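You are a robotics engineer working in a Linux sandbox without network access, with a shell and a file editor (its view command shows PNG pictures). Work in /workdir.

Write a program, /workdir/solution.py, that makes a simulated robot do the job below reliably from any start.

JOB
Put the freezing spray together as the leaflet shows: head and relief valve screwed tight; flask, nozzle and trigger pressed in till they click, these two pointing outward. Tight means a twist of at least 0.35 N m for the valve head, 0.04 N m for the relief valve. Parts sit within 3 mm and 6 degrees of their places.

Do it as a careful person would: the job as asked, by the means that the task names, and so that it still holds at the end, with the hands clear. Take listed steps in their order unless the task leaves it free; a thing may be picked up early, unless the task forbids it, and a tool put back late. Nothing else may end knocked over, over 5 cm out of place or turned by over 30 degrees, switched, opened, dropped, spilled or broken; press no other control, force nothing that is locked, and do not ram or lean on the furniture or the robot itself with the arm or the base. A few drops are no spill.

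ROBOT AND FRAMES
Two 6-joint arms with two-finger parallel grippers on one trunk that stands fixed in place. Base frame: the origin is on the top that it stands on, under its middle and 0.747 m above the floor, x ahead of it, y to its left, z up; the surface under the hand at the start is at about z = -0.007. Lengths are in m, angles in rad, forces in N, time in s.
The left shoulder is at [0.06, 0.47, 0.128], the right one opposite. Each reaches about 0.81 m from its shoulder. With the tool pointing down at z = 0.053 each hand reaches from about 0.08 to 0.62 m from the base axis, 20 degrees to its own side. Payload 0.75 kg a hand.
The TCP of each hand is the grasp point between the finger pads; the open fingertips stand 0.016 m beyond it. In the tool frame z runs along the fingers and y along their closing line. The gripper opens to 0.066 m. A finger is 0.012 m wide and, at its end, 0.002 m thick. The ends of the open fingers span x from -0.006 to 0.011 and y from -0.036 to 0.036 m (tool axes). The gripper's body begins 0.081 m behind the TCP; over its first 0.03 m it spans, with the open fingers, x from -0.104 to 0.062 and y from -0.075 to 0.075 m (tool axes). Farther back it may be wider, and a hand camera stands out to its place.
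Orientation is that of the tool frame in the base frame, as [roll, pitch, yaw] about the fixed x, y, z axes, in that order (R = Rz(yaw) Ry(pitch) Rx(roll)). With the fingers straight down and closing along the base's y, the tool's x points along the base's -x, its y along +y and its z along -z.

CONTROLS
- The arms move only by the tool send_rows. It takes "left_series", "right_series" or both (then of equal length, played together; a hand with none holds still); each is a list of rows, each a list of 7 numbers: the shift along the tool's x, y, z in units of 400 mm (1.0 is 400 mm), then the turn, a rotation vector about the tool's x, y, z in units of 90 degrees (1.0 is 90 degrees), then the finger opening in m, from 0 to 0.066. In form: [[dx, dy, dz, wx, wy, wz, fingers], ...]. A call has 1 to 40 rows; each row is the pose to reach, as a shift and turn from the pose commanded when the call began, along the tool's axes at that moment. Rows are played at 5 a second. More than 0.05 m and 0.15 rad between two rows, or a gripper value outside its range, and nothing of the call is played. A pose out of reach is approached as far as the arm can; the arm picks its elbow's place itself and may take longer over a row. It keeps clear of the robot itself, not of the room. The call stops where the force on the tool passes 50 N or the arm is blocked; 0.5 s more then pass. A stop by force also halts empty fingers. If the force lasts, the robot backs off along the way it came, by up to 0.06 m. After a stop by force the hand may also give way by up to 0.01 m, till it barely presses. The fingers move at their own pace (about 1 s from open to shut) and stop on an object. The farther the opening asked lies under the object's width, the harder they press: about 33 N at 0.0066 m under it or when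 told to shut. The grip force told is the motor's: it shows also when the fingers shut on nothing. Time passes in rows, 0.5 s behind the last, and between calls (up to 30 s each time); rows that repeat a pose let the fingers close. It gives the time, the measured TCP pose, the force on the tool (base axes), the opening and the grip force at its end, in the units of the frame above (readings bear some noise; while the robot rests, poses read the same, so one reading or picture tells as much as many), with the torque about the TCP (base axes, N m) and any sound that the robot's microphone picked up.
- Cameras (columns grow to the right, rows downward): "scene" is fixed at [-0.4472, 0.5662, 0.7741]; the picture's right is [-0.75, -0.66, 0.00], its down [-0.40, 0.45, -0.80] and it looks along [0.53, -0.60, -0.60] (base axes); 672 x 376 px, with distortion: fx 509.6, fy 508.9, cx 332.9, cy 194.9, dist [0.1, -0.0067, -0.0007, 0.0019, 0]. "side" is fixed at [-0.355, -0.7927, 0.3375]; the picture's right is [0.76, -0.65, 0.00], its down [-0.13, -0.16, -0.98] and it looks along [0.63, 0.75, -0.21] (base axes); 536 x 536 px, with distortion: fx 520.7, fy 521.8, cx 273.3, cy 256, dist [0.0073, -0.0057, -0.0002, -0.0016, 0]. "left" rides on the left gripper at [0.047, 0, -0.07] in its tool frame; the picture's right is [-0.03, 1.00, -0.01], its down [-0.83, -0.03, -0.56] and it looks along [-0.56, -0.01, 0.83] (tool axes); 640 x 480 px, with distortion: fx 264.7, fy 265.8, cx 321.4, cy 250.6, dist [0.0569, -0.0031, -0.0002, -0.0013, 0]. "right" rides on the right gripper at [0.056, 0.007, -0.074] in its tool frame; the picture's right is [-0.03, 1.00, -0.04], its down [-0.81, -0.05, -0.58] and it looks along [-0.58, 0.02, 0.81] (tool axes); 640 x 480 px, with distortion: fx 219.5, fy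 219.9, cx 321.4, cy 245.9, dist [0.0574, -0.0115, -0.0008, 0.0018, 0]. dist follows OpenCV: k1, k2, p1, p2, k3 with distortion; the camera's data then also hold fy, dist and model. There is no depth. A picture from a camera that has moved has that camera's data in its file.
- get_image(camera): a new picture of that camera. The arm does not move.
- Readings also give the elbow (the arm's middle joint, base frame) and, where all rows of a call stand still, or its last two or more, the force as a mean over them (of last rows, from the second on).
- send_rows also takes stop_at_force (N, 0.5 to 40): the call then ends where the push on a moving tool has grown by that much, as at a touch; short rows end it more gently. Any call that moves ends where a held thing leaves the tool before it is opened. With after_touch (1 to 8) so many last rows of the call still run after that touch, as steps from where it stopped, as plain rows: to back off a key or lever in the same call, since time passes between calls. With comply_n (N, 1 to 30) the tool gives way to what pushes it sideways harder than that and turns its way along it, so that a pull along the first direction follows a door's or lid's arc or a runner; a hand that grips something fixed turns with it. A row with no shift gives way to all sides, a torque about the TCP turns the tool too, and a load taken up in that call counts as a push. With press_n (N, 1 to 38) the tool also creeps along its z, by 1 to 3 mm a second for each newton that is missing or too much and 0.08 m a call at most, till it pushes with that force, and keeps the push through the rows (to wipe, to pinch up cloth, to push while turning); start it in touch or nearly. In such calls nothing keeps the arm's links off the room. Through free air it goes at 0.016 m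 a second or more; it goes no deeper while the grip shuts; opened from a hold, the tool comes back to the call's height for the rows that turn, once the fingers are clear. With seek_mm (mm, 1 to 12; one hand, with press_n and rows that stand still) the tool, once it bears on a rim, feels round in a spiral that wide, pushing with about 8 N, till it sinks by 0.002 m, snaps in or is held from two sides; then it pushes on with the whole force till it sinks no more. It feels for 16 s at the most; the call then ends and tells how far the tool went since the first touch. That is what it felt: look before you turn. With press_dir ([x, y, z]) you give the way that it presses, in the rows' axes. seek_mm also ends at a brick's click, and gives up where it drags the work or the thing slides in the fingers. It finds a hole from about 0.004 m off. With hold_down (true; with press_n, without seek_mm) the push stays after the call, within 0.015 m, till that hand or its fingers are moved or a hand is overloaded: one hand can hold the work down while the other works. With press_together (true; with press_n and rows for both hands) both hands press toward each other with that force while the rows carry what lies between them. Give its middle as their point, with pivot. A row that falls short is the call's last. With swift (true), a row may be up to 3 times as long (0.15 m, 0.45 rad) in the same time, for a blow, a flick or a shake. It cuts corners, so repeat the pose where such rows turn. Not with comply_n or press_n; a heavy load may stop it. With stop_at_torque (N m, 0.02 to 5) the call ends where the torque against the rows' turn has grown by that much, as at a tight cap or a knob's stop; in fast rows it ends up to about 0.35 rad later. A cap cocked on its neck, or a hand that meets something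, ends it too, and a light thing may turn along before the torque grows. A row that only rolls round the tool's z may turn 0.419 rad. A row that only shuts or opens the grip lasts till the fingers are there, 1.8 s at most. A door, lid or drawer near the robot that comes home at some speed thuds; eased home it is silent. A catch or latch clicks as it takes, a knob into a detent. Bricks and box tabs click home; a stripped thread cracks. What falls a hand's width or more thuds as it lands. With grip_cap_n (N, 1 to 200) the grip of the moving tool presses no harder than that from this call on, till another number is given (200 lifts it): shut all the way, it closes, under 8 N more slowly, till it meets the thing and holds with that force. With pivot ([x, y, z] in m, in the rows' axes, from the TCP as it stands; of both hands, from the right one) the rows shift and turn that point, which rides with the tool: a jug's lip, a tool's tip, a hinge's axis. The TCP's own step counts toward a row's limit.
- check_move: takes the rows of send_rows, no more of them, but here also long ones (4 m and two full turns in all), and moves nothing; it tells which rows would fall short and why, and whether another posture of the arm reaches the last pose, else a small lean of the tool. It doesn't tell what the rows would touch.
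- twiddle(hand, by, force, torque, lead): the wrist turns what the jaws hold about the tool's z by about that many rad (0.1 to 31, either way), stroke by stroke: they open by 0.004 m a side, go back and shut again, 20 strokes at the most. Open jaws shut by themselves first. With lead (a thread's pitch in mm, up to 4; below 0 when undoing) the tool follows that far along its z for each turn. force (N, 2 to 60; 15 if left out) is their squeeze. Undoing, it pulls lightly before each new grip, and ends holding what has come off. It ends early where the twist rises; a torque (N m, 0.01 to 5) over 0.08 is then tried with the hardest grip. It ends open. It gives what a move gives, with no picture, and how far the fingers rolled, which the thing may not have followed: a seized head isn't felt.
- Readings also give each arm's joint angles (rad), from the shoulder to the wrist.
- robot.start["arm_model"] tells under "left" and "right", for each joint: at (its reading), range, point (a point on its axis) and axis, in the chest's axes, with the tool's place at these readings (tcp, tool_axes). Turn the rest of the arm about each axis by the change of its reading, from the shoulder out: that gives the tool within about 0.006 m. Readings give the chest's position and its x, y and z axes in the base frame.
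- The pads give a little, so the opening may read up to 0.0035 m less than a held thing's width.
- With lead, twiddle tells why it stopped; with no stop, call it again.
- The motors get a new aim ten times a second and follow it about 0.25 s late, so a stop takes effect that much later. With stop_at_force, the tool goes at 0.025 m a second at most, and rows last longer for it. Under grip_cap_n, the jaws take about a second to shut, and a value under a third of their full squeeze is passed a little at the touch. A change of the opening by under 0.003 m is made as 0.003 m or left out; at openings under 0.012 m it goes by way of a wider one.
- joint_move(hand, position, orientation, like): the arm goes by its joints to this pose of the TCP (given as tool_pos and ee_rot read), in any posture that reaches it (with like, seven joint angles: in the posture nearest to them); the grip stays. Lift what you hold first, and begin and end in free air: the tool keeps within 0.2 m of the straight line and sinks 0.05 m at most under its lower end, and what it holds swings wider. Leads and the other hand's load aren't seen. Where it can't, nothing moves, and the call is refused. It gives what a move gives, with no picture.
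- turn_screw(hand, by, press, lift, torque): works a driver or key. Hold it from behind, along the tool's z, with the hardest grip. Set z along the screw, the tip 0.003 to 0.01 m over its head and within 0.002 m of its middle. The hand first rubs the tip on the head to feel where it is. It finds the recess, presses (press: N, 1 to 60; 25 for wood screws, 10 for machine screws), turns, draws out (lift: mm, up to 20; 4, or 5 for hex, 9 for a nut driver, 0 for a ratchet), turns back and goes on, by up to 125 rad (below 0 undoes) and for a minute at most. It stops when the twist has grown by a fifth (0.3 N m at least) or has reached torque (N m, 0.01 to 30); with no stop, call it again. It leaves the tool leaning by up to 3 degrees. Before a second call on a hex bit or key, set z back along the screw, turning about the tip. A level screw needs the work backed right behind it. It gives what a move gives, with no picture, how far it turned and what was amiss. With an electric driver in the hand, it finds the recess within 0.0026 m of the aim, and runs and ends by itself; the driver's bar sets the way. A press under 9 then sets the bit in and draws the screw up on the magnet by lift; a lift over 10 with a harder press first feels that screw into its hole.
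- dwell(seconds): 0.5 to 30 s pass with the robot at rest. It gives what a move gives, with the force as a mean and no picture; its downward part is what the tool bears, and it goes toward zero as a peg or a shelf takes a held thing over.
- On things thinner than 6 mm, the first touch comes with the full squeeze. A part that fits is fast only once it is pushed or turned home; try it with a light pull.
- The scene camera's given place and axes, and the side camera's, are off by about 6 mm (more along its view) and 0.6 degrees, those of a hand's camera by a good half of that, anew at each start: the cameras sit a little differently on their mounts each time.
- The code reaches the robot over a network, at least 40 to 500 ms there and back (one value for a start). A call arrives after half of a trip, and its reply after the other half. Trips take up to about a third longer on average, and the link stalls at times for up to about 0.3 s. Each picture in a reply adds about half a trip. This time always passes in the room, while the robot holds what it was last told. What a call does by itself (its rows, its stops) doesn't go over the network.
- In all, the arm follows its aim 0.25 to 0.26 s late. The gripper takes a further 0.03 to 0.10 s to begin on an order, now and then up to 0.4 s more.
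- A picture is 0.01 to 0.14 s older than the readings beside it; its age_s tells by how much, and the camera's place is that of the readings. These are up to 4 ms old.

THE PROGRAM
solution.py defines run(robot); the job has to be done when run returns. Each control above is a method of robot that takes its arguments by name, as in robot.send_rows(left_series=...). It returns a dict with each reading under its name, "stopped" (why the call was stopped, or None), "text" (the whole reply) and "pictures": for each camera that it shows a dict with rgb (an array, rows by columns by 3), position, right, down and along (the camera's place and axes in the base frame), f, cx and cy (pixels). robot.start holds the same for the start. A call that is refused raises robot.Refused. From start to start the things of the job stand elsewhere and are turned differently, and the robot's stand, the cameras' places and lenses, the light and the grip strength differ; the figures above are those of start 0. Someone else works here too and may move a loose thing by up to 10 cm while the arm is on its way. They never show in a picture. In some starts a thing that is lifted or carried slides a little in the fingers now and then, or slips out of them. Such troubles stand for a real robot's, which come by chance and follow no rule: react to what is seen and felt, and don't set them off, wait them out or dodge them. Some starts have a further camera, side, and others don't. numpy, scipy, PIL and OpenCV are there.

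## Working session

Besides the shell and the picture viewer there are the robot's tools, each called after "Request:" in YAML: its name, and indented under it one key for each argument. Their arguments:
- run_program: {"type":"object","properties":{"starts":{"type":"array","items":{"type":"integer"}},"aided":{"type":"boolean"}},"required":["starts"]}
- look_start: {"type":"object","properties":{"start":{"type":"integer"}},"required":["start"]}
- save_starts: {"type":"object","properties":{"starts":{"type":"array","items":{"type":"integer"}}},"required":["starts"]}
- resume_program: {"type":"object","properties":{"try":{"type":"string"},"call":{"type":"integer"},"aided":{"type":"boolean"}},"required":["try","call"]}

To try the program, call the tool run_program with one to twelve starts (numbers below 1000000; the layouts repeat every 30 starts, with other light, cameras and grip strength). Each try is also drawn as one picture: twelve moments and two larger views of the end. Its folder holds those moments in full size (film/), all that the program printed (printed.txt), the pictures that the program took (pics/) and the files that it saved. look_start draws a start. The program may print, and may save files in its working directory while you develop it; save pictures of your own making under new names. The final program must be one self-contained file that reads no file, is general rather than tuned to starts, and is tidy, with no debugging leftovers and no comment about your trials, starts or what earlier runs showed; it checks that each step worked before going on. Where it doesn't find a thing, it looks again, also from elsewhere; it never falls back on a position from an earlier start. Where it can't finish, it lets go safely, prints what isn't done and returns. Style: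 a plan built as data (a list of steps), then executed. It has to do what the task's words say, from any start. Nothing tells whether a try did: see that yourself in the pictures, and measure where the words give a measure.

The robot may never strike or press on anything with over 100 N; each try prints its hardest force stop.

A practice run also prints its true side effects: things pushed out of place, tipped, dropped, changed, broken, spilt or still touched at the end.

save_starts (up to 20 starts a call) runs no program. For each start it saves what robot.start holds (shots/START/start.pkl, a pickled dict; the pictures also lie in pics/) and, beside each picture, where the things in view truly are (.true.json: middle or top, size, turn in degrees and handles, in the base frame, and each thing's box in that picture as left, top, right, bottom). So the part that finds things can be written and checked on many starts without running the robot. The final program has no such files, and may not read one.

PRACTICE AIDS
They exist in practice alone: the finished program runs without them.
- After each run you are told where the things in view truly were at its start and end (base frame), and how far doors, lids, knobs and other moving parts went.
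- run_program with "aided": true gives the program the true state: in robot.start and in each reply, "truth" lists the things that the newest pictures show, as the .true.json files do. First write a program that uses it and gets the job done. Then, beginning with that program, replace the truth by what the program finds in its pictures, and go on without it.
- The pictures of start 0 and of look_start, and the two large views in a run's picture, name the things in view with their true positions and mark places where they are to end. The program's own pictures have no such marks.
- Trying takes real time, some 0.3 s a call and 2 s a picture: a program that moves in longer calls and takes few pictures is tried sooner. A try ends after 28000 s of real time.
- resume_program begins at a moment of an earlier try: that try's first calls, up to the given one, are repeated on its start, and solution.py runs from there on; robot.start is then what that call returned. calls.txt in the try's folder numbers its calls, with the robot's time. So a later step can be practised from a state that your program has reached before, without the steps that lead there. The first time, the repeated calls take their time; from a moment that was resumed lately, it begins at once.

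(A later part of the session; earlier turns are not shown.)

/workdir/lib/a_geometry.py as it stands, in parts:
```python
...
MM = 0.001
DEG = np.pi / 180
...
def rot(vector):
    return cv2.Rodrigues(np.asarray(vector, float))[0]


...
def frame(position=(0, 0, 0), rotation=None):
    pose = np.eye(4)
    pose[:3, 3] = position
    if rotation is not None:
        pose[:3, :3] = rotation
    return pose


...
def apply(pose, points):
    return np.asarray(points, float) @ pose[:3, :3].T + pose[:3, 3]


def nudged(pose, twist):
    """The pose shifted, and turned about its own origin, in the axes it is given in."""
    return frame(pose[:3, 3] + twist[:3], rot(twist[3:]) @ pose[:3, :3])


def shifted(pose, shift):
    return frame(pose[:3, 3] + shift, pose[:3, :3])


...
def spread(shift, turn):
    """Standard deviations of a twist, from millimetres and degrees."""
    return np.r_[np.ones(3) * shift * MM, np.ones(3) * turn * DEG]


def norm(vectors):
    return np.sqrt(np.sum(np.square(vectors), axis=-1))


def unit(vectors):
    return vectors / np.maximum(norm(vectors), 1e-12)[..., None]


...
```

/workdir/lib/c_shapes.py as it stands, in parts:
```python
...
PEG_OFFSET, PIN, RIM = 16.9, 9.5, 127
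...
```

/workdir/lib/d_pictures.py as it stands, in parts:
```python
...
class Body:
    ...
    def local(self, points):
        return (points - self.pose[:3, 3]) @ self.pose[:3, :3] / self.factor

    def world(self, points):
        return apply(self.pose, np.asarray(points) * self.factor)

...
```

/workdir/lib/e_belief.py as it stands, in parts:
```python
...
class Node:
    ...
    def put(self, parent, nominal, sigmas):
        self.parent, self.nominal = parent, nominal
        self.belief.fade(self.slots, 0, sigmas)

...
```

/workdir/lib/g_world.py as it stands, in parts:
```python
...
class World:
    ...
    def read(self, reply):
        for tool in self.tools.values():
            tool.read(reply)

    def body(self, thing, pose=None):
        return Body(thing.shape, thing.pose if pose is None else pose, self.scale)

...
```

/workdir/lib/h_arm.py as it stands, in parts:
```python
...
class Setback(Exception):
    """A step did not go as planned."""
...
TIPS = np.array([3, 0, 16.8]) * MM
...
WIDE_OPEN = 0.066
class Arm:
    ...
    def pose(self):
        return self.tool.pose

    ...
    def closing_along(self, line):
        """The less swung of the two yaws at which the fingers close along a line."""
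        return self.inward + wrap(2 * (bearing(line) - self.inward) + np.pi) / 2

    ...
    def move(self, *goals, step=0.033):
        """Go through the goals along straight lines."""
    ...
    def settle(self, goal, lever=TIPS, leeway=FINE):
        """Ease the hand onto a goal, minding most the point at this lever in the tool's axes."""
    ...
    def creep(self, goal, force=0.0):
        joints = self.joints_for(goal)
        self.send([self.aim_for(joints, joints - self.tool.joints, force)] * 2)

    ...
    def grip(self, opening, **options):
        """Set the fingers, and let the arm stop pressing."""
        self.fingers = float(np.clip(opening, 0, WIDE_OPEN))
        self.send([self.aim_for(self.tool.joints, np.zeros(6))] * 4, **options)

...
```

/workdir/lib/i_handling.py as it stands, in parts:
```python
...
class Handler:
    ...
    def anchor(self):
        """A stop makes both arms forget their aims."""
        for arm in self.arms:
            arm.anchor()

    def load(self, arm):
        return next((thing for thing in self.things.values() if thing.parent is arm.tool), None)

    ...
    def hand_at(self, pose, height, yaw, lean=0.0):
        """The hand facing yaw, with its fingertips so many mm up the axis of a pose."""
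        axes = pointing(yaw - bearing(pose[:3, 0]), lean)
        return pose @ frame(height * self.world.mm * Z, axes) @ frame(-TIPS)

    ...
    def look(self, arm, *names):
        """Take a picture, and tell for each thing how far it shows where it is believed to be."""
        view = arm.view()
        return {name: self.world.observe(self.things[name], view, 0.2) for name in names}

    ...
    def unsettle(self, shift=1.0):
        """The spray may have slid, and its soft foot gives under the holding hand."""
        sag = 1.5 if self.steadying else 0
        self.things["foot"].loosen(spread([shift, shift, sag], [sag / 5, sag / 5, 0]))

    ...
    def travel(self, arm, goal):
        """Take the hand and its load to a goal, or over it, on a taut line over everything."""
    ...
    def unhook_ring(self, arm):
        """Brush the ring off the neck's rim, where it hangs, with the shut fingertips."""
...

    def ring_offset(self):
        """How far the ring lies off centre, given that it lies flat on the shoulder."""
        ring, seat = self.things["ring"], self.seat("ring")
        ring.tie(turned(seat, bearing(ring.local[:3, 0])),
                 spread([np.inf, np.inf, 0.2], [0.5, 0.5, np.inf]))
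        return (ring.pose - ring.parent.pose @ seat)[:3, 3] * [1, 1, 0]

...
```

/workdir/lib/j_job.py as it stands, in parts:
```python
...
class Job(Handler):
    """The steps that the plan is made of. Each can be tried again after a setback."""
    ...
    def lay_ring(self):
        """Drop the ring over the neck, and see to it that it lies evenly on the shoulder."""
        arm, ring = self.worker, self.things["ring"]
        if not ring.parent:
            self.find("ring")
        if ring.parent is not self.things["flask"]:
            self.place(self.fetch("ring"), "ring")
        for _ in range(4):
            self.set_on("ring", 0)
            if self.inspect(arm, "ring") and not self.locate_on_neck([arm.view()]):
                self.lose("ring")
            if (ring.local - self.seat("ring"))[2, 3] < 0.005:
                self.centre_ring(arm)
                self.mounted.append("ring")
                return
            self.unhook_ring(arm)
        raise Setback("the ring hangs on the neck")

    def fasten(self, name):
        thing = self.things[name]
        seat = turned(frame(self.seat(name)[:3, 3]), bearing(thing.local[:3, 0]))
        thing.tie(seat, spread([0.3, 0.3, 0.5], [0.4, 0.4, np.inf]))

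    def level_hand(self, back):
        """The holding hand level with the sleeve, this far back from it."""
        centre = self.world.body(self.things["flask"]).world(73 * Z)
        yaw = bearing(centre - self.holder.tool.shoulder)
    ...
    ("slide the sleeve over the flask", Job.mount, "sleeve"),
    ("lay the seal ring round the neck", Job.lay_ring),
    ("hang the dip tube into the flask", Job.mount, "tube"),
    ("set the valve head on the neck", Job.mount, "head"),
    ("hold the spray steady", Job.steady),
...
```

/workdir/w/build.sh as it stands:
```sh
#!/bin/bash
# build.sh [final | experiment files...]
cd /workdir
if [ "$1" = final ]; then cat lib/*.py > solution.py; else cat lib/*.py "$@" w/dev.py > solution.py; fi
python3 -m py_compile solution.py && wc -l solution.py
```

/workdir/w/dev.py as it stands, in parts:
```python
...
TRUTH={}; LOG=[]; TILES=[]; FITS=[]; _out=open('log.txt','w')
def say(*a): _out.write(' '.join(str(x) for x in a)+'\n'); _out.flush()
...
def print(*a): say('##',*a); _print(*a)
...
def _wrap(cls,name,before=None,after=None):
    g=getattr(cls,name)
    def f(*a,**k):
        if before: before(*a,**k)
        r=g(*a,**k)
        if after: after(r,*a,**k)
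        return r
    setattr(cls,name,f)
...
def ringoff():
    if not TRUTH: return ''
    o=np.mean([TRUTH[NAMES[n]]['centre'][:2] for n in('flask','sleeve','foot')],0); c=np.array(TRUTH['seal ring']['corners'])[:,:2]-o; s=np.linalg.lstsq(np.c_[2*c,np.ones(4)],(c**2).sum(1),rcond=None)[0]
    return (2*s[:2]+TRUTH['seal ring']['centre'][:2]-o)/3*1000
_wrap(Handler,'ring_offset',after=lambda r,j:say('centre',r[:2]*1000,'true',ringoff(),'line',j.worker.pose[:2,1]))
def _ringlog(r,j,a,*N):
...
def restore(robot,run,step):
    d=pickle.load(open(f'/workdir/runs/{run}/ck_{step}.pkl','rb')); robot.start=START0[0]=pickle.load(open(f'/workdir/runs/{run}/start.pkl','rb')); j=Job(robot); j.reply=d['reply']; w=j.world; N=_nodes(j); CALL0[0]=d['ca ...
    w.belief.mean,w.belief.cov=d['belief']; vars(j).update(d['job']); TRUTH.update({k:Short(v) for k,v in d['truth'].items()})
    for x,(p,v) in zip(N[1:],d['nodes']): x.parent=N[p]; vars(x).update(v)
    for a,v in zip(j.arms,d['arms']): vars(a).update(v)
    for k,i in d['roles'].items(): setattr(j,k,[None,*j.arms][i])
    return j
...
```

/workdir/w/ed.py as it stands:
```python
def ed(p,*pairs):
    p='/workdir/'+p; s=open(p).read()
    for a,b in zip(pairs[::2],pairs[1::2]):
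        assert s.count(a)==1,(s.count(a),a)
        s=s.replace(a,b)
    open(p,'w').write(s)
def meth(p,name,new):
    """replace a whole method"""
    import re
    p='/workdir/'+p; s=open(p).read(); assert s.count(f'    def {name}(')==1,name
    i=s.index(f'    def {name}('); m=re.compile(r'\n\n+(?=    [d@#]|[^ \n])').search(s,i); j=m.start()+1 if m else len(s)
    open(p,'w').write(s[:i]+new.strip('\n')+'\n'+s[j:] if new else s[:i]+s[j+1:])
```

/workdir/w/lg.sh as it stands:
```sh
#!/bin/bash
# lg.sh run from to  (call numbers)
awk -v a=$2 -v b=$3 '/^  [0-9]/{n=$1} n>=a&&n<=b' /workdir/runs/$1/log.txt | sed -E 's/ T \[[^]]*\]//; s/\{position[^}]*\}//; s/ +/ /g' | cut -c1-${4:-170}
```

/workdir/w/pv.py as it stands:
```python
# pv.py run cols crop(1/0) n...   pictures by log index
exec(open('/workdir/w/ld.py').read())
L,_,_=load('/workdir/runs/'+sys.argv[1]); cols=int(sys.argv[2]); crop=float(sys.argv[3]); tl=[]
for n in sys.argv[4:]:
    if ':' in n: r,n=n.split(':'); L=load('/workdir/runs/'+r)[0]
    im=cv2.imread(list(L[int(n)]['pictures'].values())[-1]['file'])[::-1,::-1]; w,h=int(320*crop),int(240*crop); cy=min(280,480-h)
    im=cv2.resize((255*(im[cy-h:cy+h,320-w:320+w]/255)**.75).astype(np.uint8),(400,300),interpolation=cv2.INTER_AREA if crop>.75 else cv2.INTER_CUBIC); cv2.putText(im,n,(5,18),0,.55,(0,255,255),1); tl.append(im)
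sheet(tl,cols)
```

Request:
resume_program:
  try: "057_start17"
  call: 201
  aided: true

```text
start 17: the program ran to its end; ended at 340 s after 20 calls; force stops 0; side effects: none; picture: runs/062_start17/film.png
truly, at the start (base frame, m): spray foot middle [0.164, 0.03, 0.007], turned -88.0 degrees; insulating sleeve middle [0.117, 0.318, 0.031], turned -124.0 degrees; seal ring middle [0.247, -0.117, 0.012]; dip tube middle [0.315, -0.113, 0.057], turned 87.0 degrees; spray flask middle [0.263, 0.197, 0.057], turned -85.0 degrees; valve head middle [0.168, 0.18, 0.018], turned -83.0 degrees; relief valve middle [0.252, -0.185, 0.017], turned -116.0 degrees; spray nozzle middle [0.241, -0.272, 0.042], turned -90.0 degrees; spray trigger middle [0.319, -0.245, 0.037], turned 108.0 degrees; leaflet middle [0.467, 0.094, 0.124], turned -90.0 degrees; spray parts stand middle [0.276, -0.189, 0.046], turned -90.0 degrees
truly, at the end (base frame, m): spray foot middle [0.126, -0.013, 0.007], turned -48.0 degrees; insulating sleeve middle [0.125, -0.013, 0.057], turned -61.0 degrees; seal ring middle [0.127, -0.014, 0.109]; dip tube middle [0.313, -0.067, 0.008], turned 10.0 degrees; spray flask middle [0.126, -0.013, 0.066], turned -83.0 degrees; valve head middle [0.168, 0.18, 0.018], turned -83.0 degrees; relief valve middle [0.252, -0.188, 0.017], turned -115.0 degrees; spray nozzle middle [0.241, -0.275, 0.042], turned -90.0 degrees; spray trigger middle [0.319, -0.25, 0.035], turned 115.0 degrees; spray parts stand middle [0.276, -0.192, 0.046], turned -90.0 degrees; leaflet middle [0.467, 0.094, 0.124], turned -90.0 degrees
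CRASH ~~~~~~~~~~~~~^^^^^
  File "solution.py", line 1538, in centre_ring
    raise Setback("the ring does not lie on the flask's shoulder")
<run_path>.Setback: the ring does not lie on the flask's shoulder

21 calls, 56 s, cpu 4 s
```

```bash
cd /workdir && grep -E "^centre|op4[2-6]" runs/062_start17/log.txt | sed -E 's/^centre//; s/.*\} \[ *[-0-9.]+ +[-0-9.]+ +([-0-9.]+) *\].*op/        \1 op/; s/ +/ /g'
```

```text
 ---
 [-0.4 -0.9] true [-0.2 -1.9] line [-1. 0.1]
 [-0.3 -0.8] true [-0.2 -1.9] line [-0.4 -0.9]
 122.3 op44.2 g0.7
 [0.9 4.7] true [-0. 2.] line [-0.4 -0.9]
 122. op45.1 g2.4
```

```bash
cd /workdir && export OMP_NUM_THREADS=1 OPENBLAS_NUM_THREADS=1; cat > w/t3.py <<'E'
import pickle,numpy as np,sys
np.set_printoptions(precision=1,suppress=True,linewidth=200)
L=pickle.load(open(f'/workdir/runs/{sys.argv[1]}/log.pkl','rb')); pics=[]
for i in range(int(sys.argv[2]),min(int(sys.argv[3]),len(L))):
    r=L[i]
    if r['call']=='get_image': pics.append(i); continue
    T={t['name']:t for t in r.get('truth',[])}
    print(i,np.array(r['right_tool_pos'])*1000,r['right_opening'],r['right_gripper_force'],*[(np.array(T[n]['centre'])*1000).round().astype(int) for n in('spray flask','seal ring') if n in T],T['spray flask']['tilt'],(np.array(T['seal ring']['corners'])[:,2]*1000).astype(int))
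print(pics)
E
python3 w/t3.py 062_start17 10 30; w/lg.sh 062_start17 208 222 | grep fit | tail -12 | cut -c1-90;  python3 w/pv.py 062_start17 3 0.5 8 15 20 2>&1 | tail -1
```

```text
10 [127.3 -11.6 122.6] 0.0659 0.1 [127 -13  66] [127 -15 109] 0 [111 107 111 107]
11 [128.  -12.9 122.6] 0.049 0.0 [127 -13  66] [127 -15 109] 0 [111 107 111 107]
12 [128.9 -12.3 122.3] 0.0442 0.7 [127 -13  66] [125 -14 109] 0 [107 107 107 107]
13 [127.9 -13.4 123.7] 0.0589 0.0 [128 -10  68] [128  -9 111] 3 [110 112 113 111]
15 [127.5 -13.3 123.7] 0.0594 0.1 [127 -13  66] [127 -15 109] 0 [107 107 107 107]
16 [128.1 -13.7 122.4] 0.0594 0.0 [127 -13  66] [127 -15 109] 0 [107 107 107 107]
17 [128.2 -13.7 122.1] 0.0484 1.0 [127 -13  66] [127 -15 109] 0 [107 107 107 107]
18 [129.1 -13.5 122. ] 0.0451 2.4 [126 -14  66] [127 -15 109] 1 [108 108 111 108]
19 [129.4 -13.9 122. ] 0.0591 0.0 [126 -13  66] [127 -14 109] 0 [107 111 107 107]
[14, 20]
 fit 8r foot sup0.77 seen0.41 len374 m0.6 [-0.1 0.1 0. 0. -0.1 -0. ]
 fit 8r flask sup0.85 seen0.66 len569 m1.2 [ 0. 0.1 0.3 0.2 0.1 -0. ]
 fit 8r sleeve sup0.71 seen0.48 len387 m1.5 [ 0. 0.1 0.6 0.2 -0.3 0.1]
 fit 8r ring sup0.69 seen0.48 len289 m1.3 [ 0.4 -0.2 0.8 -0.2 0. 0. ]
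 fit 14r foot sup0.71 seen0.41 len380 m1.5 [ 0.1 0.1 1.1 -0. -0.1 -0. ]
 fit 14r flask sup0.18 seen0.65 len556 m0.6 [ 0.1 -0. 0.4 0. 0. -0. ]
 fit 14r sleeve sup0.16 seen0.49 len400 m0.8 [ 0. 0.2 0. -0.1 0. 0. ]
 fit 14r ring sup0.57 seen0.31 len181 m3.8 [ 1.2 5.6 0.1 -0.1 -0. 0.2]
 fit 20r foot sup0.73 seen0.41 len376 m2.3 [-0.6 -0.3 -0.7 -0. -0. 0. ]
 fit 20r flask sup0.66 seen0.62 len531 m1.2 [-0.2 -0.1 -0.2 0.1 -0. -0. ]
 fit 20r sleeve sup0.27 seen0.43 len337 m1.6 [-0.3 -0. 0. 0.1 -0.1 0.2]
 fit 20r ring sup0.47 seen0.51 len308 m3.9 [-0.3 -6. 0. 0.1 -0.1 -0.6]
IndexError: list index out of range
```

```bash
cd /workdir && export OMP_NUM_THREADS=1 OPENBLAS_NUM_THREADS=1; python3 - <<'E'
exec(open('w/ed.py').read())
H='lib/i_handling.py'
meth(H,'ring_offset','''
    def ring_offset(self, arm):
        """See from straight above how far the ring lies off the middle of the flask's shoulder."""
        ring, flask, seat = self.things["ring"], self.things["flask"], self.seat("ring")
        arm.fingers = WIDE_OPEN
        self.travel(arm, self.hand_at(flask.pose, RIM + 14, arm.inward) @ frame(-0.045 * X))
        self.unsettle()
        ring.put(flask, seat, spread([2, 2, 0.5], [1, 1, 0]))
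        if self.look(arm, *self.mounted, "ring")["ring"] <= 0:
            raise Setback("the ring does not lie on the flask's shoulder")
        return (ring.pose - flask.pose @ seat)[:3, 3] * [1, 1, 0]
''')
meth(H,'centre_ring','''
    def nudge_ring(self, arm, offset):
        """Push the ring to the middle with the back of the shut fingers, to which it does not cling."""
        flask, out = self.things["flask"], unit(offset)

        def beside(radius, height):
            at = shifted(flask.pose, (radius * out + height * Z) * self.world.mm)
            return self.hand_at(nudged(at, np.r_[0, 0, 0, 15 * DEG * np.cross(Z, out)]), 0,
                                arm.closing_along(out))

        self.travel(arm, beside(29, RIM + 14))
        self.look(arm, *self.mounted)
        arm.grip(0)
        arm.move(beside(29, 108), step=0.01)
        self.look(arm, *self.mounted)
        arm.settle(beside(28, 104.8), leeway=spread([1, 1, 0.6], 2))
        for radius in np.arange(24.5, 22, -0.3):
            arm.creep(beside(radius, 104.8))
            if (apply(arm.pose, TIPS) - apply(beside(24.2, 104.8), TIPS)) @ out < 0:
                break
        arm.move(beside(29, 108), beside(29, RIM + 14), step=0.012)
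''')
ed('lib/j_job.py','''            if (ring.local - self.seat("ring"))[2, 3] < 0.005:
                self.centre_ring(arm)
                self.mounted.append("ring")
                return
            self.unhook_ring(arm)
        raise Setback("the ring hangs on the neck")
''','''            if (ring.local - self.seat("ring"))[2, 3] < 0.005:
                return
            self.unhook_ring(arm)
        raise Setback("the ring hangs on the neck")

    def centre_ring(self):
        """A ring that lies off centre is squeezed out under the head."""
        for tolerance in np.linspace(0.7, 1.4, 8) * MM:
            offset = self.ring_offset(self.worker)
            if norm(offset) < tolerance:
                self.mounted.append("ring")
                return
            self.nudge_ring(self.worker, offset)
        raise Setback("the ring stays off centre")
''','''Job.lay_ring),
''','''Job.lay_ring),
    ("centre the seal ring on the flask's shoulder", Job.centre_ring),
''','and see to it that it lies evenly on the shoulder','and see to it that it falls to the shoulder')
ed('w/dev.py',"after=lambda r,j:say('centre',r[:2]*1000,'true',ringoff(),'line',j.worker.pose[:2,1]))","after=lambda r,j,a:say('centre',r[:2]*1000,'true',ringoff()))")
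E
cat > w/x2.py <<'E'

def run(robot):
    j=restore(robot,'057_start17',5); j.anchor(); arm=j.worker; f=j.things['flask']
    _wrap(Arm,'creep',after=lambda r,a,g,*k:say('tip',(lambda p:f'{norm(p[:2]):.1f} {p[2]:.1f}')(j.world.body(f).local(apply(a.pose,TIPS))),ringoff(),TRUTH['spray flask']['tilt']))
    for a in (None,0,2.2,3.2,1.2):
        j.mounted.remove('ring')
        if a is not None:
            d=rot(a*Z)@X; g=j.hand_at; j.hand_at=lambda p,h,y,l=0:shifted(g(p,h,y,l),.0015*d); j.nudge_ring(arm,-d); del j.hand_at
        say('centre ---'); j.centre_ring()
E
w/build.sh w/x2.py
```

```text
2153 solution.py
```

Request:
resume_program:
  try: "057_start17"
  call: 201
  aided: true

```text
start 17: the program ran to its end; ended at 754 s after 293 calls; force stops 0; side effects: none; picture: runs/063_start17/film.png
truly, at the start (base frame, m): spray foot middle [0.164, 0.03, 0.007], turned -88.0 degrees; insulating sleeve middle [0.117, 0.318, 0.031], turned -124.0 degrees; seal ring middle [0.247, -0.117, 0.012]; dip tube middle [0.315, -0.113, 0.057], turned 87.0 degrees; spray flask middle [0.263, 0.197, 0.057], turned -85.0 degrees; valve head middle [0.168, 0.18, 0.018], turned -83.0 degrees; relief valve middle [0.252, -0.185, 0.017], turned -116.0 degrees; spray nozzle middle [0.241, -0.272, 0.042], turned -90.0 degrees; spray trigger middle [0.319, -0.245, 0.037], turned 108.0 degrees; leaflet middle [0.467, 0.094, 0.124], turned -90.0 degrees; spray parts stand middle [0.276, -0.189, 0.046], turned -90.0 degrees
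truly, at the end (base frame, m): spray foot middle [0.127, -0.013, 0.007], turned -49.0 degrees; insulating sleeve middle [0.127, -0.012, 0.057], turned -65.0 degrees; seal ring middle [0.128, -0.014, 0.109]; dip tube middle [0.313, -0.067, 0.008], turned 10.0 degrees; spray flask middle [0.127, -0.013, 0.066], turned -84.0 degrees; valve head middle [0.168, 0.18, 0.018], turned -83.0 degrees; relief valve middle [0.252, -0.188, 0.017], turned -115.0 degrees; spray nozzle middle [0.241, -0.275, 0.042], turned -90.0 degrees; spray trigger middle [0.319, -0.25, 0.035], turned 115.0 degrees; spray parts stand middle [0.276, -0.192, 0.046], turned -90.0 degrees; leaflet middle [0.467, 0.094, 0.124], turned -90.0 degrees
294 calls, 612 s, cpu 30 s
```

```bash
cd /workdir && grep -E "^centre|^tip" runs/063_start17/log.txt | sed -E 's/^centre/C/; s/ +/ /g' | head -70
```

```text
C ---
C [ 0.3 -0.5] true [-0.2 -1.9]
tip 23.4 104.8 [ 0.4 -1.6] 0
tip 23.3 104.6 [ 0.4 -1.6] 0
tip 23.1 104.6 [ 0.4 -1.6] 0
tip 23.2 104.6 [ 0.4 -1.6] 0
tip 23.0 104.7 [ 0.4 -1.6] 0
tip 22.9 104.7 [ 0.4 -1.6] 0
tip 22.9 104.7 [ 0.4 -1.6] 0
tip 22.7 104.9 [ 0. -2.6] 0
tip 22.7 104.9 [ 0. -2.6] 0
C ---
C [ 0.3 -1.9] true [ 0.3 -2.7]
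tip 25.4 106.1 [-0.2 -3.3] 0
tip 25.1 106.4 [-0.2 -2.7] 0
tip 24.5 106.5 [ 0.1 -2.2] 0
C [-1.9 0.2] true [-1.9 -0.1]
tip 26.2 105.0 [-2.3 0. ] 0
tip 25.7 104.4 [-2.3 0. ] 0
tip 25.7 104.6 [-2.3 0. ] 0
tip 25.7 104.6 [-2.1 -0.1] 0
tip 25.4 104.6 [-2.2 -0.2] 0
tip 24.8 104.9 [-2.1 -0.1] 0
tip 24.8 104.9 [-1.9 0. ] 0
tip 25.1 105.1 [-2. -0.] 0
tip 25.0 105.1 [-2. 0.3] 0
C [-2.1 0.1] true [-2.2 -0.5]
tip 26.5 101.8 [-2.2 -0.5] 0
tip 24.9 102.2 [-0.9 -1. ] 0
tip 24.0 104.5 [-1.1 -0.9] 0
C [-0.8 -0.5] true [-1. -0.8]
tip 23.7 105.9 [-1. -0.8] 0
tip 22.8 105.7 [-1. -0.8] 0
C ---
C [-1.1 -0.8] true [-1. -1.2]
tip 26.8 104.0 [-1. -1.2] 0
tip 24.6 104.2 [-1. -1.2] 0
tip 24.6 104.5 [-1. -1.2] 0
tip 24.3 104.6 [-0.9 -1.2] 0
tip 23.7 104.6 [-0.6 -1.3] 0
C [-1.2 -1.3] true [-1. -1.5]
tip 25.3 105.4 [-1. -1.5] 0
tip 25.2 105.2 [-1.6 -1.8] 0
tip 24.7 105.4 [-1.6 -1.8] 0
tip 24.8 105.1 [-1.6 -1.8] 0
tip 24.6 105.0 [-1.6 -1.4] 0
tip 24.8 105.3 [-1.3 -1.4] 0
tip 24.8 105.3 [-1.3 -1.4] 0
tip 23.8 106.2 [-1.7 -1.5] 0
C [1.7 1.6] true [1.6 1.5]
tip 24.8 100.1 [ 1.7 -0.1] 0
tip 24.2 102.9 [ 1.2 -0.7] 0
tip 24.2 102.8 [ 1. -0.6] 0
tip 24.2 102.8 [ 0.8 -0.4] 0
tip 23.9 102.9 [ 0.3 -0.3] 0
C [ 1.2 -1.6] true [ 0.6 -2.4]
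tip 25.5 104.8 [ 0.7 -2.3] 0
tip 24.6 104.6 [ 0.6 -1.4] 0
tip 24.7 104.6 [ 0.9 -2.1] 0
tip 23.2 105.5 [ 0.5 -1.5] 0
C [ 1.6 -0. ] true [ 1.6 -0.6]
tip 25.5 102.0 [ 1.7 -0.8] 0
tip 24.4 102.3 [ 0.9 -1.3] 0
tip 23.9 102.8 [-0.3 -2.5] 0
C [ 0. -1.7] true [-0.3 -2.5]
tip 26.0 104.0 [-0.3 -2.5] 0
tip 25.2 104.7 [-0.3 -2.5] 0
tip 24.8 104.9 [-0.3 -2.5] 0
tip 24.8 104.8 [-0.3 -2.5] 0
tip 24.8 104.8 [-0.3 -2.5] 0
```

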